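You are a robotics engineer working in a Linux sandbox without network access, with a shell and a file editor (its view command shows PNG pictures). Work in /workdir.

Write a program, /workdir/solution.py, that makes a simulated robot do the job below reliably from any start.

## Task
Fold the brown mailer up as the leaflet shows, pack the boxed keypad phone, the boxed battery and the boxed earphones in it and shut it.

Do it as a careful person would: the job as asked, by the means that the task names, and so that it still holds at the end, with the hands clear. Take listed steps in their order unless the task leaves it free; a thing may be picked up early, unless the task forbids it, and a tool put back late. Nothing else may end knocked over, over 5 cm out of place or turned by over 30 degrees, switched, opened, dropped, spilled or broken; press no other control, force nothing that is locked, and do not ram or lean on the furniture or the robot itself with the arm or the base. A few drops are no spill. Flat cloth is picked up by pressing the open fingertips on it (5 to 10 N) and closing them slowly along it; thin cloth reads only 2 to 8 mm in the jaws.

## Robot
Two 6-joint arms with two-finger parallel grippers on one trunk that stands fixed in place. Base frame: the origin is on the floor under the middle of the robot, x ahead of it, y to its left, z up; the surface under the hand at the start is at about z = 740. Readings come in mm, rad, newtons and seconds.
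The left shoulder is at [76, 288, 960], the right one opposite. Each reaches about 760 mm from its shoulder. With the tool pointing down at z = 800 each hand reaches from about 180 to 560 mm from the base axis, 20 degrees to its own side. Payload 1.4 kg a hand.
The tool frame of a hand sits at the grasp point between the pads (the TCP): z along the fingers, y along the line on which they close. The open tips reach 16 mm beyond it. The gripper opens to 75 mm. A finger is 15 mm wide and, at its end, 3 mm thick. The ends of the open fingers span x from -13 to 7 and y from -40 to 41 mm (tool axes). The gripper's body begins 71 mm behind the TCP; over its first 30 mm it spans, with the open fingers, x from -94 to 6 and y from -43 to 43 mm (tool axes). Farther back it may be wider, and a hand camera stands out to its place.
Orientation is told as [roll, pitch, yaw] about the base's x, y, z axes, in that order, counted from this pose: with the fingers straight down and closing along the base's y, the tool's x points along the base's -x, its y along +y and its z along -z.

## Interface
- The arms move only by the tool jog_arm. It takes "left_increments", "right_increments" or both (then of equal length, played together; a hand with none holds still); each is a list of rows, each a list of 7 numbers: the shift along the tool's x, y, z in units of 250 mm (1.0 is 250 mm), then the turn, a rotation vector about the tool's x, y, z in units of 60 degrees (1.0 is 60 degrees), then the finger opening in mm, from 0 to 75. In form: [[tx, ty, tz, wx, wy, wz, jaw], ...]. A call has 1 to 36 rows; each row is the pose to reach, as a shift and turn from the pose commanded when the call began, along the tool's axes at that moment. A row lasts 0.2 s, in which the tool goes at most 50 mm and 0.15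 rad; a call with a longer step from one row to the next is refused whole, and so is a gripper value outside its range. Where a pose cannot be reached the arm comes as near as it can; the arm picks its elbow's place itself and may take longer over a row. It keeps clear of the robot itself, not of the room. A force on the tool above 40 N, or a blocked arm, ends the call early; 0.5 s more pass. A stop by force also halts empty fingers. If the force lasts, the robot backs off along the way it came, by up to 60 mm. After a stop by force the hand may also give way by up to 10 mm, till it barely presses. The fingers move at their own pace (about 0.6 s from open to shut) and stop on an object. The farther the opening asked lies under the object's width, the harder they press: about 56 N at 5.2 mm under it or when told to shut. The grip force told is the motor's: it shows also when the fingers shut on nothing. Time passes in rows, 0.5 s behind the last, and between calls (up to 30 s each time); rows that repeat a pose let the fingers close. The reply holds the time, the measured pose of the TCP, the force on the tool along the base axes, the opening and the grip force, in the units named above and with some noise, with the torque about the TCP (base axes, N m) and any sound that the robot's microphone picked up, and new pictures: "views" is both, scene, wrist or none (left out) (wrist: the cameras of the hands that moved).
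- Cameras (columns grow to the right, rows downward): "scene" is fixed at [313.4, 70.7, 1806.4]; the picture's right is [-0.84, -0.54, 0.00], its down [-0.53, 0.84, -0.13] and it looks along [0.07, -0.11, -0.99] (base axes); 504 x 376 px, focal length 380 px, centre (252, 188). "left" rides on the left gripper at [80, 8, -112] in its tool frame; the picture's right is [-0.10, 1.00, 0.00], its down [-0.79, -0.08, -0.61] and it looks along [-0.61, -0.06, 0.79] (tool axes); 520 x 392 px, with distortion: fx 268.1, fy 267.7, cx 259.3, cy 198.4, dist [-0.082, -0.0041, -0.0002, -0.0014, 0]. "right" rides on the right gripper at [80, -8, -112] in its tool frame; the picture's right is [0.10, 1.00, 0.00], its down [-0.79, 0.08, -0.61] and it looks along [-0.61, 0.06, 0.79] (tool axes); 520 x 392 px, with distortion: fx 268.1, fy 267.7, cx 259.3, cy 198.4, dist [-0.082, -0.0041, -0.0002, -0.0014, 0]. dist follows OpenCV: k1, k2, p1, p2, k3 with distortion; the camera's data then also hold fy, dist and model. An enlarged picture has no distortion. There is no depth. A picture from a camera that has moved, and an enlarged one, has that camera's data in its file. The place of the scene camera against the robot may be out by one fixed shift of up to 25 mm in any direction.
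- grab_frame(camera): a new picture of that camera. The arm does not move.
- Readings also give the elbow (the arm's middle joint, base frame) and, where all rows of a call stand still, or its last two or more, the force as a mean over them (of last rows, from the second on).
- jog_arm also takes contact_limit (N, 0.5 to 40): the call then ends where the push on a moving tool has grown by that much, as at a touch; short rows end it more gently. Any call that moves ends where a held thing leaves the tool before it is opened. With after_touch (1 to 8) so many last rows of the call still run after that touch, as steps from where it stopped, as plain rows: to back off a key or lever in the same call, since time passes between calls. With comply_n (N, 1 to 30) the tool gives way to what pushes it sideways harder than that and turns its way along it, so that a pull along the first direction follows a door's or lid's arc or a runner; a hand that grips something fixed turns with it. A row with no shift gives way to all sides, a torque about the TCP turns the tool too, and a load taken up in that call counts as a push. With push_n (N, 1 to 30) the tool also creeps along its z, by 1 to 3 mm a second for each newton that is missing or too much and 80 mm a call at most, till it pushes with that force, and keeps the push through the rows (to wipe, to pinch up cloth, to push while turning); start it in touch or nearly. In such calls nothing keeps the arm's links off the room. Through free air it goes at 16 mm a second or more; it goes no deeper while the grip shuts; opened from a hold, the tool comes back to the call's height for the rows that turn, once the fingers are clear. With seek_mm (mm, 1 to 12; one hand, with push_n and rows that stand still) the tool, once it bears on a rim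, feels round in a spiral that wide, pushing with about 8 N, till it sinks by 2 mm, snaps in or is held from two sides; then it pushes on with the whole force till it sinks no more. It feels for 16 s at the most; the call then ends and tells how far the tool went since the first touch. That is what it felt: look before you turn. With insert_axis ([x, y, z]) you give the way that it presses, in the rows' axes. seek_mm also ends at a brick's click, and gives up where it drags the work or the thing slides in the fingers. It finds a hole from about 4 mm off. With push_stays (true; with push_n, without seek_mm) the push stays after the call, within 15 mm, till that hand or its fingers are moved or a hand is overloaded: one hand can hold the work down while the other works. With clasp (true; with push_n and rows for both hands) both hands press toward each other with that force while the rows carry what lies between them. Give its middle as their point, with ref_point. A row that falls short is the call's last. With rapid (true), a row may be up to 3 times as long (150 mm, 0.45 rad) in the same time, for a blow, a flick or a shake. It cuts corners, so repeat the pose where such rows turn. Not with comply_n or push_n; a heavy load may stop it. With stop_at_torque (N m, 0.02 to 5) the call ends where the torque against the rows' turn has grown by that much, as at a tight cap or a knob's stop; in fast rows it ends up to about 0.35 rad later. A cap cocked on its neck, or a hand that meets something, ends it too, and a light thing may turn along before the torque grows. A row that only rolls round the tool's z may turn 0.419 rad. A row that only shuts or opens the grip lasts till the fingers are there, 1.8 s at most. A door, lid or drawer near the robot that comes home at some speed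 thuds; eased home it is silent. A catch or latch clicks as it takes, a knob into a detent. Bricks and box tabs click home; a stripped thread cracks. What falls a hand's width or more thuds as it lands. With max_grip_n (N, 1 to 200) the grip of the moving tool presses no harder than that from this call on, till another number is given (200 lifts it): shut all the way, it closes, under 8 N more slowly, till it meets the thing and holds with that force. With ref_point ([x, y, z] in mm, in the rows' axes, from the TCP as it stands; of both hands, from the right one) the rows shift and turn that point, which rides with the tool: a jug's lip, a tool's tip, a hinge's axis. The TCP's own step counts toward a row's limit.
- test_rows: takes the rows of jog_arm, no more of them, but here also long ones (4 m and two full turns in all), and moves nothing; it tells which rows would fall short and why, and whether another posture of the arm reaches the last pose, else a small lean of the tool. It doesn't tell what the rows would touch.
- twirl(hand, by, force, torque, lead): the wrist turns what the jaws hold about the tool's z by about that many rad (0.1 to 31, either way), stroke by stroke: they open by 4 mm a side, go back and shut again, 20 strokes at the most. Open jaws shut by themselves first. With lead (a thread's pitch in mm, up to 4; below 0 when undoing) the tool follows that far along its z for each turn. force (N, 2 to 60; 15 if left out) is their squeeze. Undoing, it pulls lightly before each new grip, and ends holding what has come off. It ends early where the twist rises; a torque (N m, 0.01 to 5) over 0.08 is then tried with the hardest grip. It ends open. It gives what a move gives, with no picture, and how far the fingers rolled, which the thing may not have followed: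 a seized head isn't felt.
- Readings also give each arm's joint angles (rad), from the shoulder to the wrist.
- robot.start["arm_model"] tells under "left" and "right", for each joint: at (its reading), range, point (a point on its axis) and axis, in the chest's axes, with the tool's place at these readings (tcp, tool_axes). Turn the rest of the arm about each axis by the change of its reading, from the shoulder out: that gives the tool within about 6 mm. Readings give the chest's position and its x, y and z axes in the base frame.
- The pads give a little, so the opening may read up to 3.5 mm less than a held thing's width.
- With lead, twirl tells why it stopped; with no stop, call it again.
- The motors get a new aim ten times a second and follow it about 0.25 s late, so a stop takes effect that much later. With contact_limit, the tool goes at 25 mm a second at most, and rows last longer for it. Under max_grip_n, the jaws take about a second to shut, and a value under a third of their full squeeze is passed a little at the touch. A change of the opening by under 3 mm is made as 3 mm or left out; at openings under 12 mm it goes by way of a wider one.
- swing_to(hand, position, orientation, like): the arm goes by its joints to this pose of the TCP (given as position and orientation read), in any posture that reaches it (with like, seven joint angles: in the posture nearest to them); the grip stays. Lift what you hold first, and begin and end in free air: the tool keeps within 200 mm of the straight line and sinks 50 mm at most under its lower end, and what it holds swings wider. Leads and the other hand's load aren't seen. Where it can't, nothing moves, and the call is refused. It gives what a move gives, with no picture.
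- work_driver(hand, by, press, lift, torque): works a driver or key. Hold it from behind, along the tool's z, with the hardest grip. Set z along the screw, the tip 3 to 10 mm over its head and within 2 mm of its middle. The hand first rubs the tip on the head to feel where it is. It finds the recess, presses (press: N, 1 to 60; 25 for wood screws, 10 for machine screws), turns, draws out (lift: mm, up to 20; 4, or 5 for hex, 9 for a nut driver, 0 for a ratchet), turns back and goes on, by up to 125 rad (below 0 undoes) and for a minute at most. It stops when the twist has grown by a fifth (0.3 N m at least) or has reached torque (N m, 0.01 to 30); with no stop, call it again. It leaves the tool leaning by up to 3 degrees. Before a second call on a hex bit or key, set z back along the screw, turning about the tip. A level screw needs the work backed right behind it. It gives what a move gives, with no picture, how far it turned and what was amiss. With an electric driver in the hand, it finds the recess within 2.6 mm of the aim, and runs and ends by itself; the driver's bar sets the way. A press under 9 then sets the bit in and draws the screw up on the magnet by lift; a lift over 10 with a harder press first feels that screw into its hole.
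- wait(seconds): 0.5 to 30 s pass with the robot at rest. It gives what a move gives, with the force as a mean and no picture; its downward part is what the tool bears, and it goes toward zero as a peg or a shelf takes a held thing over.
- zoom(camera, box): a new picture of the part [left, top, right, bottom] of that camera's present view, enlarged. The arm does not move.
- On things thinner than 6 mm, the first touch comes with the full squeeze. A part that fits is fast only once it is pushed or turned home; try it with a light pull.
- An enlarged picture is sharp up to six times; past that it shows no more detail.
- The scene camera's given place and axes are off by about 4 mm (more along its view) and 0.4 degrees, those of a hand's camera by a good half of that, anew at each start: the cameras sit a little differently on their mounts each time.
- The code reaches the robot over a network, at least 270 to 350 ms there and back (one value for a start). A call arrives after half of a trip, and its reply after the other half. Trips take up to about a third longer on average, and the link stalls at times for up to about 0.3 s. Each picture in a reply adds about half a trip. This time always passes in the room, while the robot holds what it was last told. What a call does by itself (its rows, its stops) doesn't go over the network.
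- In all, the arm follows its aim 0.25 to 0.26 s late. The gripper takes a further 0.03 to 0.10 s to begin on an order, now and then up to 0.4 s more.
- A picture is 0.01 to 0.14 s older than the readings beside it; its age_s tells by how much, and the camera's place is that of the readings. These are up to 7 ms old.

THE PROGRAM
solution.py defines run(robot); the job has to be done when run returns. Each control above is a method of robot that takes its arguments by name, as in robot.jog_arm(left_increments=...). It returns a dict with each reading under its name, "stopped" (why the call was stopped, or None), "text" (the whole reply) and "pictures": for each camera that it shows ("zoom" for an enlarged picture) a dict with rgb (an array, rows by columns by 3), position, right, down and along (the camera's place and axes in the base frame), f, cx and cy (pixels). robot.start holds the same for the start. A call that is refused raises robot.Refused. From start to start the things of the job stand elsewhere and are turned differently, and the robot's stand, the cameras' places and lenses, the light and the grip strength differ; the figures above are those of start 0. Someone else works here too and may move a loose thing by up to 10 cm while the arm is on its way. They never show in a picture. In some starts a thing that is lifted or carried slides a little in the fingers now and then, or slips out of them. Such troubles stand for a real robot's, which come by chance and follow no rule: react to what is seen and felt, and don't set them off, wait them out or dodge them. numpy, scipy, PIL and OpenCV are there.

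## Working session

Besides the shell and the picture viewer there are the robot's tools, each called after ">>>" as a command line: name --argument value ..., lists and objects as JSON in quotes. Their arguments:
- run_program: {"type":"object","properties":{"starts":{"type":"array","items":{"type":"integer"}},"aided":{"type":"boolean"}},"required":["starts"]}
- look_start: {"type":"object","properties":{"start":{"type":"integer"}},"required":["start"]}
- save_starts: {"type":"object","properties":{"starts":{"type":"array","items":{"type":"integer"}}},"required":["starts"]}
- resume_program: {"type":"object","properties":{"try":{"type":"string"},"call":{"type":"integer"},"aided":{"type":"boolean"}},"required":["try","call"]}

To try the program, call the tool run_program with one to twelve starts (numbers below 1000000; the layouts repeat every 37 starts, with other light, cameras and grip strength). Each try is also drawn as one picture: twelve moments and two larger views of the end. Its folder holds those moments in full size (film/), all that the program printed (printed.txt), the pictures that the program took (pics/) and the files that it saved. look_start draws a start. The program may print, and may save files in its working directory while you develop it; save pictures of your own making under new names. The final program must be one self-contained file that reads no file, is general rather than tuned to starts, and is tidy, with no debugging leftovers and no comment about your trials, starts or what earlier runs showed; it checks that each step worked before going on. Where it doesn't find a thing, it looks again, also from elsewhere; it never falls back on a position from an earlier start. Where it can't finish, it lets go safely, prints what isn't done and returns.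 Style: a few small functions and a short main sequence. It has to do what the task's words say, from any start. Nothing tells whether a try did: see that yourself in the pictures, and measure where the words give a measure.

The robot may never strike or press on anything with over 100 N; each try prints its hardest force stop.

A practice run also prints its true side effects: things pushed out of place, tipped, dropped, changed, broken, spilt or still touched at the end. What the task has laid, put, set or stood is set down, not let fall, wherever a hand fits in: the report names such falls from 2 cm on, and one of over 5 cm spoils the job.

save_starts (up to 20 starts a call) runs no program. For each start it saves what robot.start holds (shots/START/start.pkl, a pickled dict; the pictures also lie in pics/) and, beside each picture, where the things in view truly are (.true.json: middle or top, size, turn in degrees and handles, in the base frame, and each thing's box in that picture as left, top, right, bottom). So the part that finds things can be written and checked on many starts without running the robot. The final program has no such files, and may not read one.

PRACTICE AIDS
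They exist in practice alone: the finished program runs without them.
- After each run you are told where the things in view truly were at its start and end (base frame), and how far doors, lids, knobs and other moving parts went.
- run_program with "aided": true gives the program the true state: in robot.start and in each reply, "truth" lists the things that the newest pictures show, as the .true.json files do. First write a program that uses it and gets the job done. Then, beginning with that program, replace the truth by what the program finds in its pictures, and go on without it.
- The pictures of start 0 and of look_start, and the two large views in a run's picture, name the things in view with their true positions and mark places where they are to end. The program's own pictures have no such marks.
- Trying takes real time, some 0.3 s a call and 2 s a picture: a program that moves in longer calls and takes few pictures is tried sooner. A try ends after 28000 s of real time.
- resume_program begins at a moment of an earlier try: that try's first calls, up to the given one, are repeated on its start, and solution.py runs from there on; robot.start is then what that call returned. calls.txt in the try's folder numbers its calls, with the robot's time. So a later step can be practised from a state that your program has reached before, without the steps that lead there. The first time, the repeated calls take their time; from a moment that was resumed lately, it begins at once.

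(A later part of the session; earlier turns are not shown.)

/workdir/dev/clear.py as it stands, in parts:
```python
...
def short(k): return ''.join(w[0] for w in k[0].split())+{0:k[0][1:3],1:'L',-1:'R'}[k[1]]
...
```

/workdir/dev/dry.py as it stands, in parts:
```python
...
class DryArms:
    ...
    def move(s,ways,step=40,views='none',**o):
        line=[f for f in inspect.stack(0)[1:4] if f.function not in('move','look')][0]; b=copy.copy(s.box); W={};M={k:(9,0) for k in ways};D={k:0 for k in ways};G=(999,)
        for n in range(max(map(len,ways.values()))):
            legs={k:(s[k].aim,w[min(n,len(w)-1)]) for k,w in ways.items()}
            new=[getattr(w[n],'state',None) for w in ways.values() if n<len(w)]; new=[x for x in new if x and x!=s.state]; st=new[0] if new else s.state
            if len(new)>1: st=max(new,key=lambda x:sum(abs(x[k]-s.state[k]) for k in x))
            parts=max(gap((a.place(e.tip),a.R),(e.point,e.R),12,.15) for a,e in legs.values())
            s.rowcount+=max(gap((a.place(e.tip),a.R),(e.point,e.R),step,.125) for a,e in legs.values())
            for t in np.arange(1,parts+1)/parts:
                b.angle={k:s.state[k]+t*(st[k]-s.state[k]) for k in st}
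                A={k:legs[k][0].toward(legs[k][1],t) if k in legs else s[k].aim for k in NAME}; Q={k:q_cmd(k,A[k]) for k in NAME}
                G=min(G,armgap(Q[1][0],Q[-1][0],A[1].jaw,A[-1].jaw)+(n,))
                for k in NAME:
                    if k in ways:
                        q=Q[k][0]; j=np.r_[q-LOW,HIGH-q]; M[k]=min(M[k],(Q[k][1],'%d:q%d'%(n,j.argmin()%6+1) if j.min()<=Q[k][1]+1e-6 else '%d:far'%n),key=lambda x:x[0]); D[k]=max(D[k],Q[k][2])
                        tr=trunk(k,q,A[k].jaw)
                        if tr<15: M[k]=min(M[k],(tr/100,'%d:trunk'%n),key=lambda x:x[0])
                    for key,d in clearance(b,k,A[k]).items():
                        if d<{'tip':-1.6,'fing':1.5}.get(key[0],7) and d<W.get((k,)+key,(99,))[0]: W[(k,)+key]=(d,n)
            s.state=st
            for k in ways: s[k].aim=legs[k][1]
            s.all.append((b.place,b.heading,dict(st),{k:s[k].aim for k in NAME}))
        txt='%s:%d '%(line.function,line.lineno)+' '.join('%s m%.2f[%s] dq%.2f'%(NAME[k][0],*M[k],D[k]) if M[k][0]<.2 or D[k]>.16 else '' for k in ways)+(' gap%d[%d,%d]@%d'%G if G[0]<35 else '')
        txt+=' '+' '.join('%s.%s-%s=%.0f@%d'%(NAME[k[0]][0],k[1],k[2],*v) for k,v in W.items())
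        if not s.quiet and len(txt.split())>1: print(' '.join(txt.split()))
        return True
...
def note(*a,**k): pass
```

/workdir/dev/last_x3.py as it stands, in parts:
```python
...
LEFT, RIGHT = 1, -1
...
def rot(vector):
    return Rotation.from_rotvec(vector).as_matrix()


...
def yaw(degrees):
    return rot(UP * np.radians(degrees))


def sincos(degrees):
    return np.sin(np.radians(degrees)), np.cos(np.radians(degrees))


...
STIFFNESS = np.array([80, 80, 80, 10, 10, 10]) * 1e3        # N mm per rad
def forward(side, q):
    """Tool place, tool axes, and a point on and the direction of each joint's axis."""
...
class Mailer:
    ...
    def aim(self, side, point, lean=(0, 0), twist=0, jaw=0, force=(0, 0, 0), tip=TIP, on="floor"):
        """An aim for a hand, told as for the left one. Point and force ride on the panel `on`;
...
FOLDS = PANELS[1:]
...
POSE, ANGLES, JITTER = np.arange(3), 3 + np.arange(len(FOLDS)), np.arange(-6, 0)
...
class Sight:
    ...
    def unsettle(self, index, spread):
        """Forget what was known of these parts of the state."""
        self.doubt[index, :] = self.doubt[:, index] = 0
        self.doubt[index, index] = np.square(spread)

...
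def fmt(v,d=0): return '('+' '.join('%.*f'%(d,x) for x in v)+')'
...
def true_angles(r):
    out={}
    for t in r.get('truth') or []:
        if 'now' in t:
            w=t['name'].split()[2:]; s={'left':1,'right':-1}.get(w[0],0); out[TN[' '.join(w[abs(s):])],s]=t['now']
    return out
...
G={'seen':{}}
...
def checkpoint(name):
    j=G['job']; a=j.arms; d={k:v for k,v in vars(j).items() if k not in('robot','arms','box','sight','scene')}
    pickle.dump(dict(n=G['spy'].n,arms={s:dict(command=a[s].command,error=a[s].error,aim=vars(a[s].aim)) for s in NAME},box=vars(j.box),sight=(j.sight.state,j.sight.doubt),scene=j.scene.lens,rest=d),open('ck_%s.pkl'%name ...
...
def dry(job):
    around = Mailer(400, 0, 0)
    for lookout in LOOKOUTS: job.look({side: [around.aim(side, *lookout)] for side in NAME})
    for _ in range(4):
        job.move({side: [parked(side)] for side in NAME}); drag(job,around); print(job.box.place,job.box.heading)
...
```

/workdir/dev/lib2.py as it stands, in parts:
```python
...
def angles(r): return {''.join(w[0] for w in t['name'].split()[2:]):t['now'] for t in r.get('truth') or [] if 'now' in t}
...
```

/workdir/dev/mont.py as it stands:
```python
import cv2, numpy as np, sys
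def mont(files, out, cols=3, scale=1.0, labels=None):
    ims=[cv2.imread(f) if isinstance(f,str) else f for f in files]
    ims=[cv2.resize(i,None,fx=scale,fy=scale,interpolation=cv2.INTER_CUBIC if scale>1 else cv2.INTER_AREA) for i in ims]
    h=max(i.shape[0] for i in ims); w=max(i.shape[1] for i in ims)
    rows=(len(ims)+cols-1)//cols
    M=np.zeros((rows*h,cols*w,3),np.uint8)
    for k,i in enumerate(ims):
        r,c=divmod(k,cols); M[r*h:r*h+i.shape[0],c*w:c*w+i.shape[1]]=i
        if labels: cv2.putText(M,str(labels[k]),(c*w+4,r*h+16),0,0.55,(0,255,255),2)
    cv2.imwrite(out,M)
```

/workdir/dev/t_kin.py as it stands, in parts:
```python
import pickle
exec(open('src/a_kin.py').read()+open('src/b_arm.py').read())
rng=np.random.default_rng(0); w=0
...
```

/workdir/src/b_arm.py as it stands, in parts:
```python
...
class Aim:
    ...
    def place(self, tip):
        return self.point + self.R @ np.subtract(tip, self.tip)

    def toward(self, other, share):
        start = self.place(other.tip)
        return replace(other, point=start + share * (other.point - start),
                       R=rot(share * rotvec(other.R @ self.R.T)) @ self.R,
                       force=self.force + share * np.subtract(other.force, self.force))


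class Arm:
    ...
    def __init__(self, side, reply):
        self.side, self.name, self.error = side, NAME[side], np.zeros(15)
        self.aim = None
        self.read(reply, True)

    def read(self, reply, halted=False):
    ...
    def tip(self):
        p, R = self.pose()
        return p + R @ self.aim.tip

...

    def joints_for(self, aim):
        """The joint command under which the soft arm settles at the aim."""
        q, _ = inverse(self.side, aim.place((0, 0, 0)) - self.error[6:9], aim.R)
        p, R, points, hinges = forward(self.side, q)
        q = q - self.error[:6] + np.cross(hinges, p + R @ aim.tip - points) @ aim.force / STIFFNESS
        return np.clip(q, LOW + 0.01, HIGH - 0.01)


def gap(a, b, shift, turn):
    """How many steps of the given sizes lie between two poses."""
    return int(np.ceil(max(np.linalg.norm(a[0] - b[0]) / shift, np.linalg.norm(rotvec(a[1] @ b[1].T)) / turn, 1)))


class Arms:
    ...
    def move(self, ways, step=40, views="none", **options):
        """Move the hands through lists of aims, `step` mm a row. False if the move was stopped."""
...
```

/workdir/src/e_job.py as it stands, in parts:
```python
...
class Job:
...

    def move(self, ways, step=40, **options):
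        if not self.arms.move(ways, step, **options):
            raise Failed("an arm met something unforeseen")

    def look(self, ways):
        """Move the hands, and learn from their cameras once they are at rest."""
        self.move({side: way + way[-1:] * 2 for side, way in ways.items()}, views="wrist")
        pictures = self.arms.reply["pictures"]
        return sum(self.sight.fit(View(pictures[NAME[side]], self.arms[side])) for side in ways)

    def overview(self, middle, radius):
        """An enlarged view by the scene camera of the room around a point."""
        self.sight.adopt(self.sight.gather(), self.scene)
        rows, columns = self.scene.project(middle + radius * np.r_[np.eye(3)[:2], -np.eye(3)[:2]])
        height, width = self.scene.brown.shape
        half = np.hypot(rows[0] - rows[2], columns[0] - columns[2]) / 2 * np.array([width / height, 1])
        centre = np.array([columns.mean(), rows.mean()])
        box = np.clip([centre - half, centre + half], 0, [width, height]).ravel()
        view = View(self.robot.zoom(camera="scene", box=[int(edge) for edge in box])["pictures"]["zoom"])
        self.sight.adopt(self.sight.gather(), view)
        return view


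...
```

>>> resume_program --try "029_start30" --call 24 --aided true

```text
start 30: the program ran to its end; ended at 97 s after 7 calls; force stops 0; side effects: post mailer is still touched; picture: runs/030_start30/film.png
truly, at the start (base frame, mm): brown mailer middle [409.0, -78.0, 741.0], turned -84.0 degrees; boxed keypad phone middle [569.0, 327.0, 749.0], turned 131.0 degrees; brown mailer inside top [413.0, -78.0, 743.0], turned -84.0 degrees; boxed battery middle [599.0, -274.0, 748.0], turned 30.0 degrees; boxed earphones middle [608.0, -383.0, 748.0], turned -61.0 degrees; brown mailer left front ear middle [308.0, 34.0, 741.0], turned to -0.0 degrees (shut 90.0, open 0.0); brown mailer left outer wall middle [396.0, 51.0, 741.0], turned to -0.0 degrees (shut 90.0, open 0.0); brown mailer left wall top middle [393.0, 86.0, 741.0], turned to 0.0 degrees (shut 90.0, open 0.0); brown mailer left inner wall middle [390.0, 120.0, 741.0], turned to 0.0 degrees (shut 90.0, open 0.0); brown mailer front wall middle [319.0, -87.0, 741.0], turned to 0.0 degrees (shut 90.0, open 0.0); brown mailer left back ear middle [486.0, 51.0, 741.0], turned to 0.0 degrees (shut 90.0, open 0.0); brown mailer back wall middle [499.0, -70.0, 741.0], turned to -0.0 degrees (shut 90.0, open 0.0); brown mailer right front ear middle [332.0, -208.0, 741.0], turned to -0.0 degrees (shut 90.0, open 0.0); brown mailer right outer wall middle [421.0, -208.0, 741.0], turned to -0.0 degrees (shut 90.0, open 0.0); brown mailer left lid wing middle [577.0, 49.0, 741.0], turned to 0.0 degrees (shut 90.0, open 0.0); brown mailer right inner wall middle [428.0, -277.0, 741.0], turned to 0.0 degrees (shut 90.0, open 0.0)
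truly, at the end (base frame, mm): brown mailer middle [408.0, -13.0, 741.0], turned -89.0 degrees; boxed keypad phone middle [569.0, 327.0, 749.0], turned 131.0 degrees; brown mailer inside top [412.0, -13.0, 743.0], turned -89.0 degrees; boxed battery middle [599.0, -274.0, 748.0], turned 30.0 degrees; boxed earphones middle [608.0, -383.0, 748.0], turned -61.0 degrees; brown mailer left back ear middle [494.0, 109.0, 752.0], turned to 16.4 degrees (shut 90.0, open 0.0); brown mailer back wall middle [498.0, -11.0, 745.0], turned to 5.7 degrees (shut 90.0, open 0.0); brown mailer front wall middle [317.0, -14.0, 742.0], turned to 0.1 degrees (shut 90.0, open 0.0); brown mailer left wall top middle [405.0, 152.0, 742.0], turned to 0.1 degrees (shut 90.0, open 0.0); brown mailer left inner wall middle [405.0, 187.0, 742.0], turned to -0.0 degrees (shut 90.0, open 0.0); brown mailer right outer wall middle [409.0, -143.0, 742.0], turned to 0.1 degrees (shut 90.0, open 0.0); brown mailer left outer wall middle [406.0, 117.0, 741.0], turned to 0.0 degrees (shut 90.0, open 0.0); brown mailer right back ear middle [498.0, -133.0, 744.0], turned to 0.0 degrees (shut 90.0, open 0.0); brown mailer right front ear middle [320.0, -135.0, 742.0], turned to 0.0 degrees (shut 90.0, open 0.0); brown mailer left lid wing middle [586.0, 100.0, 752.0], turned to 0.0 degrees (shut 90.0, open 0.0); brown mailer right wall top middle [410.0, -177.0, 742.0], turned to -0.0 degrees (shut 90.0, open 0.0)
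truly, parts that move: brown mailer left front ear turns from 90 (shut) to 0 (open) degrees: -0 at the start, -0 to -0 on the way, 0 at the end; brown mailer left outer wall turns from 90 (shut) to 0 (open) degrees: -0 at the start, -0 to -0 on the way, 0 at the end; brown mailer left wall top turns from 90 (shut) to 0 (open) degrees: 0 at the start, 0 to 0.2 on the way, 0.1 at the end; brown mailer left inner wall turns from 90 (shut) to 0 (open) degrees: 0 at the start, 0 to 0 on the way, -0 at the end; brown mailer front wall turns from 90 (shut) to 0 (open) degrees: 0 at the start, 0 to 0.1 on the way, 0.1 at the end; brown mailer left back ear turns from 90 (shut) to 0 (open) degrees: 0 at the start, 0 to 37.4 on the way, 16.4 at the end; brown mailer back wall turns from 90 (shut) to 0 (open) degrees: -0 at the start, -0 to 21.6 on the way, 5.7 at the end; brown mailer right front ear turns from 90 (shut) to 0 (open) degrees: -0 at the start, -0 to -0 on the way, 0 at the end
26 set l(85 160 8) F(0.1 -0.3 -0.1) w75 M(410 -14) h-1 t0 beL=14.3
27 root l(103 97 3) F(0.9 -3.9 -0.2) w75 M(411 -14) h-1 t0 beL=28.9
28 20 l(108 90 8) F(-0.5 -5.2 3.1) w75 M(413 -15) h-2 t0 beL=34.6 bac=6.3
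29 40 l(101 94 13) F(-3.7 -1.9 6.3) w75 r(3 9 3) F(0.6 -2.8 -17.6) M(411 -14) h-1 t0 beL=33.4 bac=14.1
30 60 l(92 98 18) F(-4.2 -3.5 6.8) w75 r(0 7 3) F(1.1 -2.6 -17.9) M(407 -12) h1 t0 beL=30 bac=21.6
31 off l(64 184 36) F(-0.0 0.6 0.6) w75 r(1 7 3) F(1.1 -2.7 -17.9) M(408 -13) h1 t0 beL=16.4 bac=5.7
== checkpoint pried 31 t=96
```

```bash
cd /workdir && ls runs/030_start30/pics runs/030_start30/film; python - <<'E'
import sys,glob,cv2,numpy as np; sys.path.insert(0,'dev')
from mont import mont
I=[cv2.imread(f) for f in sorted(glob.glob('runs/030_start30/film/*'))]
print([i.shape for i in I][:3])
mont([I[k] for k in (5,7,9)],'dev/a.png',3,1)
E
```

```text
runs/030_start30/film:
00_52s.png
01_60s.png
02_69s.png
03_69s.png
04_76s.png
05_84s.png
06_89s.png
07_91s.png
08_93s.png
09_93s.png
10_96s.png
11_97s.png

runs/030_start30/pics:
045_scene.json
045_scene.png
046_scene.json
046_scene.png
047_scene.json
047_scene.png
[(400, 640, 3), (400, 640, 3), (400, 640, 3)]
```

View /workdir/dev/a.png

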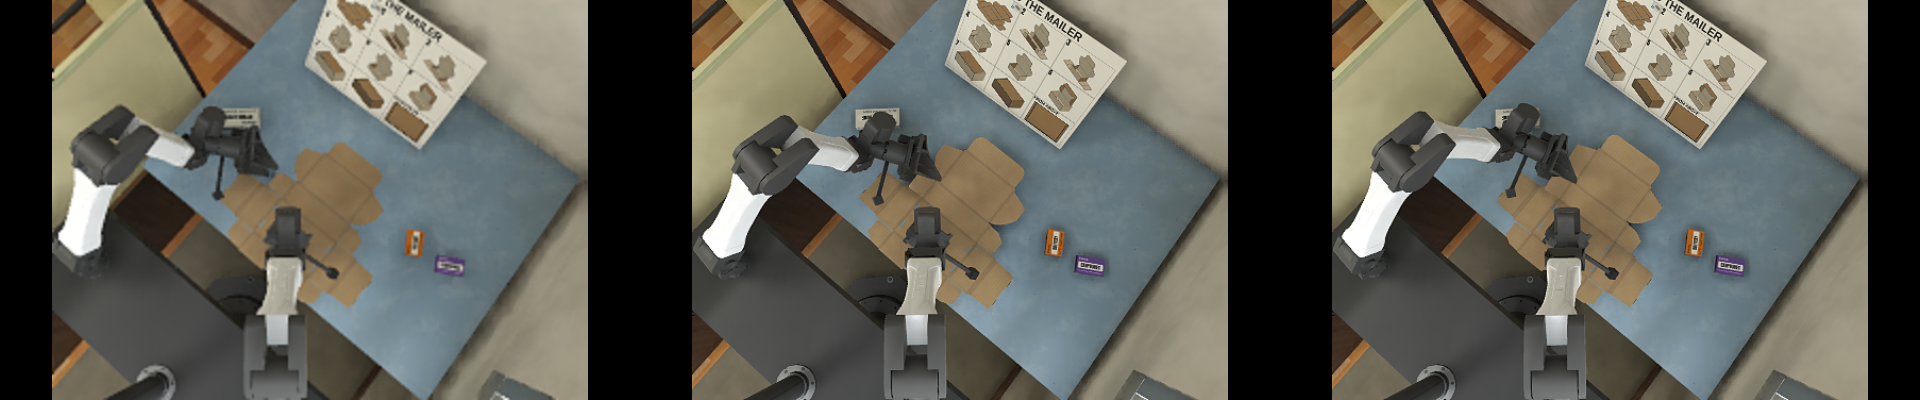

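```bash
cd /workdir && python - <<'E'
s=open('src/b_arm.py').read()
s=s.replace('''    def joints_for(self, aim):''','''    def force_for(self, shift):
        """The force that would shift the tip by this much."""
        p, R, points, hinges = forward(self.side, self.q + self.error[:6])
        levers = np.cross(hinges, p + R @ self.aim.tip - points)
        return np.linalg.solve(levers.T / STIFFNESS @ levers, shift)

    def joints_for(self, aim):''')
s=s.replace('''        self.aim = None
''','''        self.aim, self.extra = None, np.zeros(3)
''')
open('src/b_arm.py','w').write(s)
s=open('src/e_job.py').read()
s=s.replace('''    def look(self, ways):''','''    def follow(self, ways, firm, step=9, most=12, slack=4):
        """Move in short steps; the `firm` hands make up for their lag, with up to `most` N. False if they cannot."""
        arms = self.arms
        last = {side: replace(arms[side].aim, force=arms[side].aim.force - arms[side].extra) for side in ways}
        for n in range(max(map(len, ways.values()))):
            goal = {side: way[min(n, len(way) - 1)] for side, way in ways.items()}
            parts = max(gap((last[side].place(aim.tip), last[side].R), (aim.point, aim.R), step, 0.25) for side, aim in goal.items())
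            for share in np.arange(1, parts + 1) / parts:
                aims = {side: last[side].toward(aim, share) for side, aim in goal.items()}
                for _ in range(4):
                    self.move({side: [replace(aim, force=aim.force + arms[side].extra)] for side, aim in aims.items()}, step / 2, steady=True)
                    lag = {side: aims[side].point - arms[side].tip() for side in firm}
                    for side in firm:
                        force = arms[side].aim.force + 0.8 * arms[side].force_for(lag[side])
                        arms[side].extra = force * min(1, most / np.linalg.norm(force)) - aims[side].force
                    if max(map(np.linalg.norm, lag.values())) < slack:
                        break
                if max(map(np.linalg.norm, lag.values())) > 4 * slack:
                    return False
            last = goal
        return True

    def look(self, ways):''')
s=s.replace('''    def move(self, ways, step=40, **options):
''','''    def move(self, ways, step=40, steady=False, **options):
        for side in ways:
            self.arms[side].extra = self.arms[side].extra * steady
''')
open('src/e_job.py','w').write(s)
s=open('dry').read()
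s=s.replace("    def overview(","    def move(s,ways,step=40,**k): s.arms.move(ways,step)\n    def follow(s,ways,*a,**k): s.arms.move(ways,9); return True\n    def overview(")
open('dry','w').write(s)
s=open('dev/dry.py').read()
s=s.replace("not in('move','look')","not in('move','look','follow')").replace("inspect.stack(0)[1:4]","inspect.stack(0)[1:5]")
open('dev/dry.py','w').write(s)
E
cat > dev/x6.py <<'E'
def hold(box, side, x, y, lean, twist, force, height=50):
    return [box.aim(side, (x, y, z), lean, twist, 0, f) for z, f in ((height, (0, 0, 0)), (14, (0, 0, 0)), (5, np.multiply(force, 0.1)), (5, force))]
def slant(lean,twist):
    s,c=sincos(twist); return (lean*s,-lean*c),twist
def pry(job):
    box=job.box
    def finger(y, z, lean=66, twist=35, force=(0, 0, 0), r=53, roll=0, **angles):
        for k, v in angles.items(): box.angle[{'wall': ('back', 0), 'ear': ('back ear', LEFT)}[k]] = v
        a=box.aim(LEFT, (59 + r, y, z), *slant(lean,twist), 75, force, (3, 37.5, 16), "back")
        a.R=rot(yaw(box.heading)@[0,-np.radians(roll),0])@a.R; return a
    job.move({LEFT: [finger(175, 30, 30, 15, r=30, ear=14), finger(170, 20, r=25), finger(160, 6, r=25)]}, 25); note('set', LEFT)
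    job.move({LEFT: [finger(145, 3, r=30,force=(0,0,-.5)), finger(120, 4, r=45, force=(0, -1, 0), ear=25), finger(103, 3, force=(0.5, -2, -.5)), finger(100, 3, force=(.5, -4, 0))]}, 6); note('root', LEFT)
    job.move({LEFT: [finger(98, 2, force=(0, -4, 5), wall=3)]},3); note('3',LEFT)
    job.follow({LEFT: [finger(94, 0, force=(0, -4, 5), wall=10), finger(86, -3, 68,30,force=(0, -4, 5), wall=20,roll=8)]}, [LEFT]); note('20', LEFT)
    job.follow({LEFT: [finger(82, -4, 72, 20, (0, -2, 5), wall=40, roll=20)]}, [LEFT]); note('40', LEFT, RIGHT)
    job.follow({LEFT: [finger(82, -4, 74, 12, (0, -1, 5), wall=65, roll=38)]}, [LEFT]); note('65', LEFT, RIGHT)
    job.follow({LEFT: [finger(82, -4, 74, 12, (0, -1, 5), wall=80, roll=48)]}, [LEFT]); note('80', LEFT, RIGHT)
    job.move({LEFT: [finger(82, -4, 72, 12, (0, 0, 1), wall=50,roll=25),finger(84, -6, 72, 15, wall=35,roll=15),finger(170, 0, 72, 15, ear=15,r=40,roll=15)]}, 12, views='scene'); note('off', LEFT, RIGHT)
def PRE(job):
    job.move({RIGHT: hold(job.box, RIGHT, 45, 48, (5, -15), -90, (0, -3, -17)),LEFT:[job.box.aim(LEFT,(83,172,30),(0,-8),0,56,tip=(1,28,16))]})
def main(job):
    box=job.box
    job.move({RIGHT: [box.aim(RIGHT,(45,48,20),(5,-15),-90)]+hold(box, RIGHT, 10, 15, (15, -25), -90, (2, -3, -18),20)}, 25)
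    pry(job); checkpoint('pried')
RESUME=('029_start30','scraped')
E
./dry x6 at=400,-11,0
```

```text
pry:12 l.fing-beL=-5@3 l.tip-beL=-5@3
pry:13 l.tip-beL=-6@0 l.fing-beL=-6@0
pry:14 l.tip-bac=-4@1 l.tip-beL=-10@0 l.fing-beL=-10@0 l.fing-bac=-4@1 l.body-beL=4@1
pry:15 l.tip-bac=-4@0 l.fing-bac=-4@0 l.fing-beL=-7@0 l.body-beL=4@0
pry:16 l.tip-bac=-3@0 l.fing-bac=-3@0 l.fing-beL=-3@0 l.body-beL=6@0
pry:17 l m0.01[0:far] dq0.09 l.tip-bac=-3@0 l.fing-bac=-3@0 l.fing-beL=-3@0 l.cam-table=3@0 l.cam-rL=4@0 l.cam-iL=-0@0
pry:18 l.tip-bac=-3@0 l.fing-bac=-3@0 l.fing-beL=-3@0
rows 72 aims 25
```

```bash
cd /workdir && sed -i "/wall=80, roll=48/d; s/wall=65, roll=38/wall=62, roll=32/" dev/x6.py && ./dry x6 at=400,-11,0 | tail -3; ./mk x6
```

```text
pry:16 l.tip-bac=-3@0 l.fing-bac=-3@0 l.fing-beL=-3@0 l.body-beL=7@0
pry:17 l.tip-bac=-3@0 l.fing-bac=-3@0 l.fing-beL=-3@0
rows 68 aims 24
```

>>> resume_program --try "029_start30" --call 24 --aided true

```text
start 30: the program ran to its end; ended at 112 s after 21 calls; force stops 0; side effects: post mailer is still touched; picture: runs/031_start30/film.png
truly, at the start (base frame, mm): brown mailer middle [409.0, -78.0, 741.0], turned -84.0 degrees; boxed keypad phone middle [569.0, 327.0, 749.0], turned 131.0 degrees; brown mailer inside top [413.0, -78.0, 743.0], turned -84.0 degrees; boxed battery middle [599.0, -274.0, 748.0], turned 30.0 degrees; boxed earphones middle [608.0, -383.0, 748.0], turned -61.0 degrees; brown mailer left front ear middle [308.0, 34.0, 741.0], turned to -0.0 degrees (shut 90.0, open 0.0); brown mailer left outer wall middle [396.0, 51.0, 741.0], turned to -0.0 degrees (shut 90.0, open 0.0); brown mailer left wall top middle [393.0, 86.0, 741.0], turned to 0.0 degrees (shut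 90.0, open 0.0); brown mailer left inner wall middle [390.0, 120.0, 741.0], turned to 0.0 degrees (shut 90.0, open 0.0); brown mailer front wall middle [319.0, -87.0, 741.0], turned to 0.0 degrees (shut 90.0, open 0.0); brown mailer left back ear middle [486.0, 51.0, 741.0], turned to 0.0 degrees (shut 90.0, open 0.0); brown mailer back wall middle [499.0, -70.0, 741.0], turned to -0.0 degrees (shut 90.0, open 0.0); brown mailer right front ear middle [332.0, -208.0, 741.0], turned to -0.0 degrees (shut 90.0, open 0.0); brown mailer right outer wall middle [421.0, -208.0, 741.0], turned to -0.0 degrees (shut 90.0, open 0.0); brown mailer left lid wing middle [577.0, 49.0, 741.0], turned to 0.0 degrees (shut 90.0, open 0.0); brown mailer right inner wall middle [428.0, -277.0, 741.0], turned to 0.0 degrees (shut 90.0, open 0.0)
truly, at the end (base frame, mm): brown mailer middle [414.0, -16.0, 741.0], turned -93.0 degrees; boxed keypad phone middle [569.0, 327.0, 749.0], turned 131.0 degrees; brown mailer inside top [418.0, -17.0, 743.0], turned -93.0 degrees; boxed battery middle [599.0, -274.0, 748.0], turned 30.0 degrees; boxed earphones middle [608.0, -383.0, 748.0], turned -61.0 degrees; brown mailer left back ear middle [503.0, 99.0, 761.0], turned to 16.3 degrees (shut 90.0, open 0.0); brown mailer back wall middle [502.0, -21.0, 755.0], turned to 26.2 degrees (shut 90.0, open 0.0); brown mailer left wall top middle [423.0, 148.0, 742.0], turned to 0.1 degrees (shut 90.0, open 0.0); brown mailer left inner wall middle [425.0, 182.0, 742.0], turned to -0.0 degrees (shut 90.0, open 0.0); brown mailer front wall middle [324.0, -12.0, 742.0], turned to 0.1 degrees (shut 90.0, open 0.0); brown mailer left outer wall middle [421.0, 113.0, 742.0], turned to 0.0 degrees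 (shut 90.0, open 0.0); brown mailer right outer wall middle [407.0, -146.0, 742.0], turned to 0.1 degrees (shut 90.0, open 0.0); brown mailer left lid wing middle [588.0, 85.0, 794.0], turned to 0.0 degrees (shut 90.0, open 0.0); brown mailer right back ear middle [494.0, -142.0, 755.0], turned to 0.0 degrees (shut 90.0, open 0.0); brown mailer right front ear middle [319.0, -133.0, 742.0], turned to 0.0 degrees (shut 90.0, open 0.0); brown mailer right wall top middle [406.0, -181.0, 742.0], turned to -0.0 degrees (shut 90.0, open 0.0)
truly, parts that move: brown mailer left front ear turns from 90 (shut) to 0 (open) degrees: -0 at the start, -0 to -0 on the way, -0 at the end; brown mailer left outer wall turns from 90 (shut) to 0 (open) degrees: -0 at the start, -0 to -0 on the way, 0 at the end; brown mailer left wall top turns from 90 (shut) to 0 (open) degrees: 0 at the start, 0 to 0.1 on the way, 0.1 at the end; brown mailer left inner wall turns from 90 (shut) to 0 (open) degrees: 0 at the start, 0 to 0 on the way, -0 at the end; brown mailer front wall turns from 90 (shut) to 0 (open) degrees: 0 at the start, 0 to 0.1 on the way, 0.1 at the end; brown mailer left back ear turns from 90 (shut) to 0 (open) degrees: 0 at the start, 0 to 34 on the way, 16.3 at the end; brown mailer back wall turns from 90 (shut) to 0 (open) degrees: -0 at the start, -0 to 64.4 on the way, 26.2 at the end; brown mailer right front ear turns from 90 (shut) to 0 (open) degrees: -0 at the start, -0 to -0 on the way, 0 at the end
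26 set l(84 160 7) F(0.1 -0.3 -0.3) w75 M(411 -14) h-1 t0 beL=14.3
27 root l(109 97 3) F(0.4 -3.3 -0.0) w75  beL=28.9 bac=1
28 3 l(111 94 9) F(-0.2 -3.4 3.8) w75 M(412 -14) h-1 t0 beL=32 bac=6.2
34 20 l(114 88 16) F(-3.9 -4.8 4.9) w75 M(414 -16) h-3 t0 bac=13.7
41 40 l(103 83 33) F(-4.6 -9.3 2.5) w75 r(7 16 3) F(2.2 -3.3 -18.3)  beL=28.4 bac=40.1
44 65 l(87 82 44) F(-6.7 -7.5 2.2) w75 r(6 17 3) F(2.2 -3.3 -18.4)  beL=25.1 bac=64.4
45 off l(92 171 22) F(-0.2 -0.1 0.0) w75 r(7 16 3) F(2.2 -3.2 -18.3)  beL=16.3 bac=26.2
== checkpoint pried 45 t=112
```

```bash
cd /workdir && cat > dev/x7.py <<'E'
def hold(box, side, x, y, lean, twist, force, height=50):
    return [box.aim(side, (x, y, z), lean, twist, 0, f) for z, f in ((height, (0, 0, 0)), (14, (0, 0, 0)), (5, np.multiply(force, 0.1)), (5, force))]
def slant(lean,twist):
    s,c=sincos(twist); return (lean*s,-lean*c),twist
def recheck(job,ways,**guess):
    box=job.box; job.sight.unsettle(POSE,[4,4,2.5])
    for k,(v,sp) in guess.items():
        key=[f for f in FOLDS if short(f)==k][0]; box.angle[key]=v; job.sight.unsettle(ANGLES[[FOLDS.index(key)]],[sp])
    n=job.look(ways); T=true_angles(G['spy'].last) if 'G' in globals() else {}
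    print('  see',n,fmt(box.place[:2],1),'%.1f'%box.heading,' '.join('%s=%.1f/%s'%(short(f),box.angle[f],T.get(f)) for f in FOLDS if short(f) in guess))
def overbend_back(job):
    box=job.box
    def finger(wall, y, z, lean, twist, push=0, r=112, radial=0):
        box.angle['back', 0] = wall
        return box.aim(LEFT, (59 + r, y, z), *slant(lean,twist), 0, (-radial,0,push), (4, 0, 16), "back")
    H = lambda lean, f, x=-32,y=22,z=4: box.aim(RIGHT, (x, y, z), (lean, -10), -90, 0, f)
    w=box.angle['back',0]
    job.move({LEFT: [finger(w,200,20,45,22),finger(w,175,-17,76,22)], RIGHT:[box.aim(RIGHT,(10,15,25),(15,-25),-90)]+hold(box,RIGHT,-32,22,(18,-10),-90,(1,0,-16),25)}, 25); note('set', LEFT,RIGHT)
    job.move({LEFT: [finger(w,72,-22,78,22),finger(w+12,72,-14,84,22,.5)]}, 12); note('in', LEFT)
    for wall,lean,twist,z,h in ((55,88,18,-10,(20,(2,0,-16))),(75,86,10,-6,(28,(2.3,0,-14))),(95,80,0,-4,(38,(2.3,0,-11))),(115,68,-6,-3,(48,(2.3,0,-9))),(135,55,-6,-3,(54,(2,0,-8)))):
        job.follow({LEFT: [finger(wall,70,z,lean,twist,2,radial=.5)],RIGHT:[H(*h)]}, [LEFT],step=18,most=5,slack=6); note(str(wall), LEFT,RIGHT)
    job.move({LEFT:[finger(137,70,-3,50,-5,2.3,radial=1.5)]},views='scene'); note('alone',LEFT)
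    job.move({RIGHT:[H(54,(0,0,0),z=6),H(54,(0,0,0),x=-60,y=30,z=16),H(54,(0,0,0),x=-60,y=200,z=16)]},20); note('gone',LEFT)
    for wall,lean in ((148,40),(160,30)):
        job.follow({LEFT: [finger(wall,70,-3,lean,0,2.3,radial=.7)]}, [LEFT],step=18,most=5,slack=6); note(str(wall), LEFT)
    job.move({LEFT:[finger(140,70,-3,50,-5,1.6,radial=.7),finger(110,70,-4,70,-5,.7),finger(85,72,-6,80,0),finger(75,75,-8,80,0),finger(75,190,-8,80,0)]},20,views='scene'); note('off',LEFT)
def PRE(job):
    job.box.angle.update({('back',0):26,('back ear',1):16})
    job.move({RIGHT: hold(job.box, RIGHT, 10, 15, (15, -25), -90, (2, -3, -18)),LEFT:[job.box.aim(LEFT,(92,171,22),*slant(72,15),75,tip=(3,37.5,16))]})
def main(job):
    box=job.box
    recheck(job,{LEFT:[box.aim(LEFT,(70,200,60),(10,-50),10,75),box.aim(LEFT,(40,170,130),(20,-25),10,0)]},bac=(30,6),beL=(20,6))
    overbend_back(job); checkpoint('back')
RESUME=('031_start30','pried')
E
./dry x7 at=400,-11,0
```

```text
  see 500 (400.0 -11.0) 0.0 bac=30.0/None beL=20.0/None
overbend_back:19 l.fing-wL=-29@1 l.body-wL=6@0 l.fing-lid=1@1
overbend_back:21 l.fing-lid=-1@0 l.fing-wL=-28@0 l.body-wL=6@0
overbend_back:21 l.fing-lid=-2@0 l.fing-wL=-24@0 l.body-wL=4@0 l.tip-lid=-2@0
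overbend_back:21 l m0.17[0:q5] dq0.03 l.fing-lid=-1@0 l.fing-wL=-12@0 l.body-wL=-1@0
overbend_back:21 l.fing-lid=-1@0 l.fing-wL=1@0 l.body-wL=7@0 r.tip-flo=-2@0
overbend_back:21 r m0.09[0:trunk] dq0.07 r.tip-flo=-2@0
overbend_back:22 r.tip-flo=-2@0
overbend_back:23 r m-0.16[1:trunk] dq0.00
overbend_back:26 l m-0.20[4:q4] dq0.02 l.body-wL=2@2 l.fing-wL=-4@3
rows 110 aims 29
```

```bash
cd /workdir && python - <<'E'
s=open('dev/x7.py').read()
a=s.index("    job.move({LEFT: [finger(w,200"); b=s.index("def PRE")
s=s[:a]+'''    job.move({LEFT: [finger(w,200,10,45,15),finger(w,175,-20,74,15)], RIGHT:[box.aim(RIGHT,(10,15,25),(15,-25),-90)]+hold(box,RIGHT,-30,22,(18,-10),-90,(1,0,-16),25)}, 25); note('set', LEFT,RIGHT)
    job.move({LEFT: [finger(w,108,-26,76,15),finger(w+12,108,-20,78,12,.5)]}, 12); note('in', LEFT)
    for wall,lean,twist,z,h in ((55,76,8,-14,(20,(2,0,-16))),(75,72,0,-8,(28,(2.3,0,-14))),(95,66,-6,-4,(38,(2.3,0,-11))),(115,58,-8,-3,(46,(2.3,0,-9))),(135,48,-6,-3,(50,(2,0,-8)))):
        job.follow({LEFT: [finger(wall,108,z,lean,twist,2,radial=.5)],RIGHT:[H(*h)]}, [LEFT],step=18,most=5,slack=6); note(str(wall), LEFT,RIGHT)
    job.move({LEFT:[finger(137,108,-3,46,-5,2.1,radial=1.2)]},views='scene'); note('alone',LEFT)
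    job.move({RIGHT:[H(50,(0,0,0),z=6),H(50,(0,0,0),y=30,z=14),H(50,(0,0,0),y=220,z=14)]},20); note('gone',LEFT)
    for wall,lean in ((148,38),(160,30)):
        job.follow({LEFT: [finger(wall,104,-3,lean,0,2.1,radial=.7)]}, [LEFT],step=18,most=5,slack=6); note(str(wall), LEFT)
    job.move({LEFT:[finger(140,108,-3,46,-5,1.5,radial=.7),finger(110,108,-4,60,-8,.7),finger(85,110,-6,66,-4),finger(72,110,-10,70,0),finger(72,190,-10,66,0)]},20,views='scene'); note('off',LEFT)
'''+s[b:]
s=s.replace("r=112","r=125").replace("x=-32,y=22","x=-30,y=22")
open('dev/x7.py','w').write(s)
E
./dry x7 at=400,-11,0
```

```text
  see 500 (400.0 -11.0) 0.0 bac=30.0/None beL=20.0/None
overbend_back:19 l.fing-wL=1@1
overbend_back:21 l.fing-wL=-3@0
overbend_back:21 l.fing-wL=-3@0
overbend_back:21 l.fing-wL=1@0
overbend_back:21 r.tip-flo=-2@0
overbend_back:21 r.tip-flo=-2@0
overbend_back:22 r.tip-flo=-2@0 r.arm-tuc=4@0
overbend_back:23 r m0.13[2:q3] dq0.00 r.arm-tuc=5@0 r.body-lid=4@1 r.body-tuc=5@1 r.body-wR=4@2
overbend_back:26 l.fing-wL=0@3
rows 108 aims 29
```

```bash
cd /workdir && sed -i 's/(135,48,-6,-3,(50/(128,50,-6,-3,(50/; s/finger(137,108/finger(130,108/; s/z=14)/z=11)/g' dev/x7.py && ./mk x7
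```

```text
(no output)
```

>>> resume_program --try "031_start30" --call 45 --aided true

```text
start 30: the program ran to its end; ended at 161 s after 28 calls; force stops 0; side effects: none; picture: runs/032_start30/film.png
truly, at the start (base frame, mm): brown mailer middle [409.0, -78.0, 741.0], turned -84.0 degrees; boxed keypad phone middle [569.0, 327.0, 749.0], turned 131.0 degrees; brown mailer inside top [413.0, -78.0, 743.0], turned -84.0 degrees; boxed battery middle [599.0, -274.0, 748.0], turned 30.0 degrees; boxed earphones middle [608.0, -383.0, 748.0], turned -61.0 degrees; brown mailer left front ear middle [308.0, 34.0, 741.0], turned to -0.0 degrees (shut 90.0, open 0.0); brown mailer left outer wall middle [396.0, 51.0, 741.0], turned to -0.0 degrees (shut 90.0, open 0.0); brown mailer left wall top middle [393.0, 86.0, 741.0], turned to 0.0 degrees (shut 90.0, open 0.0); brown mailer left inner wall middle [390.0, 120.0, 741.0], turned to 0.0 degrees (shut 90.0, open 0.0); brown mailer front wall middle [319.0, -87.0, 741.0], turned to 0.0 degrees (shut 90.0, open 0.0); brown mailer left back ear middle [486.0, 51.0, 741.0], turned to 0.0 degrees (shut 90.0, open 0.0); brown mailer back wall middle [499.0, -70.0, 741.0], turned to -0.0 degrees (shut 90.0, open 0.0); brown mailer right front ear middle [332.0, -208.0, 741.0], turned to -0.0 degrees (shut 90.0, open 0.0); brown mailer right outer wall middle [421.0, -208.0, 741.0], turned to -0.0 degrees (shut 90.0, open 0.0); brown mailer left lid wing middle [577.0, 49.0, 741.0], turned to 0.0 degrees (shut 90.0, open 0.0); brown mailer right inner wall middle [428.0, -277.0, 741.0], turned to 0.0 degrees (shut 90.0, open 0.0)
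truly, at the end (base frame, mm): brown mailer middle [336.0, -85.0, 741.0], turned -41.0 degrees; boxed keypad phone middle [569.0, 327.0, 749.0], turned 131.0 degrees; brown mailer inside top [339.0, -82.0, 743.0], turned -41.0 degrees; boxed battery middle [599.0, -274.0, 748.0], turned 30.0 degrees; boxed earphones middle [608.0, -383.0, 748.0], turned -61.0 degrees; brown mailer right front ear middle [369.0, -232.0, 742.0], turned to 0.1 degrees (shut 90.0, open 0.0); brown mailer right outer wall middle [434.0, -171.0, 742.0], turned to 0.0 degrees (shut 90.0, open 0.0); brown mailer right wall top middle [460.0, -194.0, 742.0], turned to 0.3 degrees (shut 90.0, open 0.0); brown mailer front wall middle [277.0, -153.0, 742.0], turned to 0.1 degrees (shut 90.0, open 0.0); brown mailer right inner wall middle [486.0, -216.0, 742.0], turned to 0.0 degrees (shut 90.0, open 0.0); brown mailer right back ear middle [478.0, -107.0, 766.0], turned to -0.4 degrees (shut 90.0, open 0.0); brown mailer tuck flap middle [452.0, 48.0, 910.0], turned to -0.0 degrees (shut 90.0, open 0.0); brown mailer lid middle [420.0, 11.0, 840.0], turned to 0.1 degrees (shut 90.0, open 0.0); brown mailer back wall middle [387.0, -27.0, 767.0], turned to 55.0 degrees (shut 90.0, open 0.0); brown mailer left lid wing middle [338.0, 84.0, 841.0], turned to -0.3 degrees (shut 90.0, open 0.0); brown mailer right lid wing middle [504.0, -61.0, 841.0], turned to 0.0 degrees (shut 90.0, open 0.0)
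truly, parts that move: brown mailer left front ear turns from 90 (shut) to 0 (open) degrees: -0 at the start, -0 to -0 on the way, 0 at the end; brown mailer left outer wall turns from 90 (shut) to 0 (open) degrees: -0 at the start, -5.6 to -0 on the way, 0 at the end; brown mailer left wall top turns from 90 (shut) to 0 (open) degrees: 0 at the start, 0 to 3.9 on the way, 0.7 at the end; brown mailer left inner wall turns from 90 (shut) to 0 (open) degrees: 0 at the start, 0 to 0 on the way, -0 at the end; brown mailer front wall turns from 90 (shut) to 0 (open) degrees: 0 at the start, 0 to 0.1 on the way, 0.1 at the end; brown mailer left back ear turns from 90 (shut) to 0 (open) degrees: 0 at the start, 0 to 34 on the way, 9.2 at the end; brown mailer back wall turns from 90 (shut) to 0 (open) degrees: -0 at the start, -0 to 125.5 on the way, 55 at the end; brown mailer right front ear turns from 90 (shut) to 0 (open) degrees: -0 at the start, -0 to 1.4 on the way, 0.1 at the end
  see 153 (401.0 -13.0) -2.6 bac=25.6/26.2 beL=15.0/16.3
47 set l(180 175 36) F(0.6 -0.1 0.7) r(-35 23 3) F(1.7 0.2 -15.8) M(414 -17) h-3 t0 beL=16.3 bac=25.7
48 in l(170 110 56) F(0.6 -0.8 1.3)  wL=3.8 bac=32.8
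51 55 l(142 109 93) F(-0.7 -1.4 1.0) r(-35 24 3) F(3.0 -0.1 -16.5)  wL=9.6 bac=49.3 lid=2.8
54 75 l(102 107 121) F(-2.5 -0.9 0.4) r(-34 24 3) F(3.7 -0.2 -15.1)  bac=67.4 lid=6.1
57 95 l(52 108 126) F(-1.7 -0.2 -0.3) r(-34 23 4) F(4.3 -0.3 -12.0)  wL=6.9 bac=90.5
60 115 l(11 108 117) F(-2.0 -0.5 -1.1) r(-31 23 5) F(4.0 -0.4 -10.3) M(414 -17) h-3 t1 wL=8.3 bac=109.1 feR=1 oR=1 lid=7.3 oL=-3.9 rL=2.7
62 128 l(-20 108 101) F(-1.1 -0.7 -1.5) r(-31 23 4) F(2.6 -0.1 -8.3) M(413 -16) h-2 t0 wL=6.6 bac=123.6 beL=1.8 oL=-0.3 rL=1.1
63 alone l(-19 111 95) F(-0.9 0.0 -0.7)  bac=125.5
64 gone l(-20 111 95) F(-0.5 -0.4 -0.9) M(358 -20) h26 t0 wL=1.5 beL=9.1 lid=1.5 bac=73
70 148 l(-43 103 75) F(-1.0 -2.3 -4.8) M(344 -37) h37 t0 wL=0.5 bac=67.6
72 160 l(-56 104 47) F(0.0 -1.0 -2.0) M(336 -85) h49 t3 feR=0.1 lid=0.1 bac=54.6
73 off l(136 194 107) F(-10.9 2.2 2.2) M(336 -85) h49 t0 
== checkpoint back 73 t=161
```

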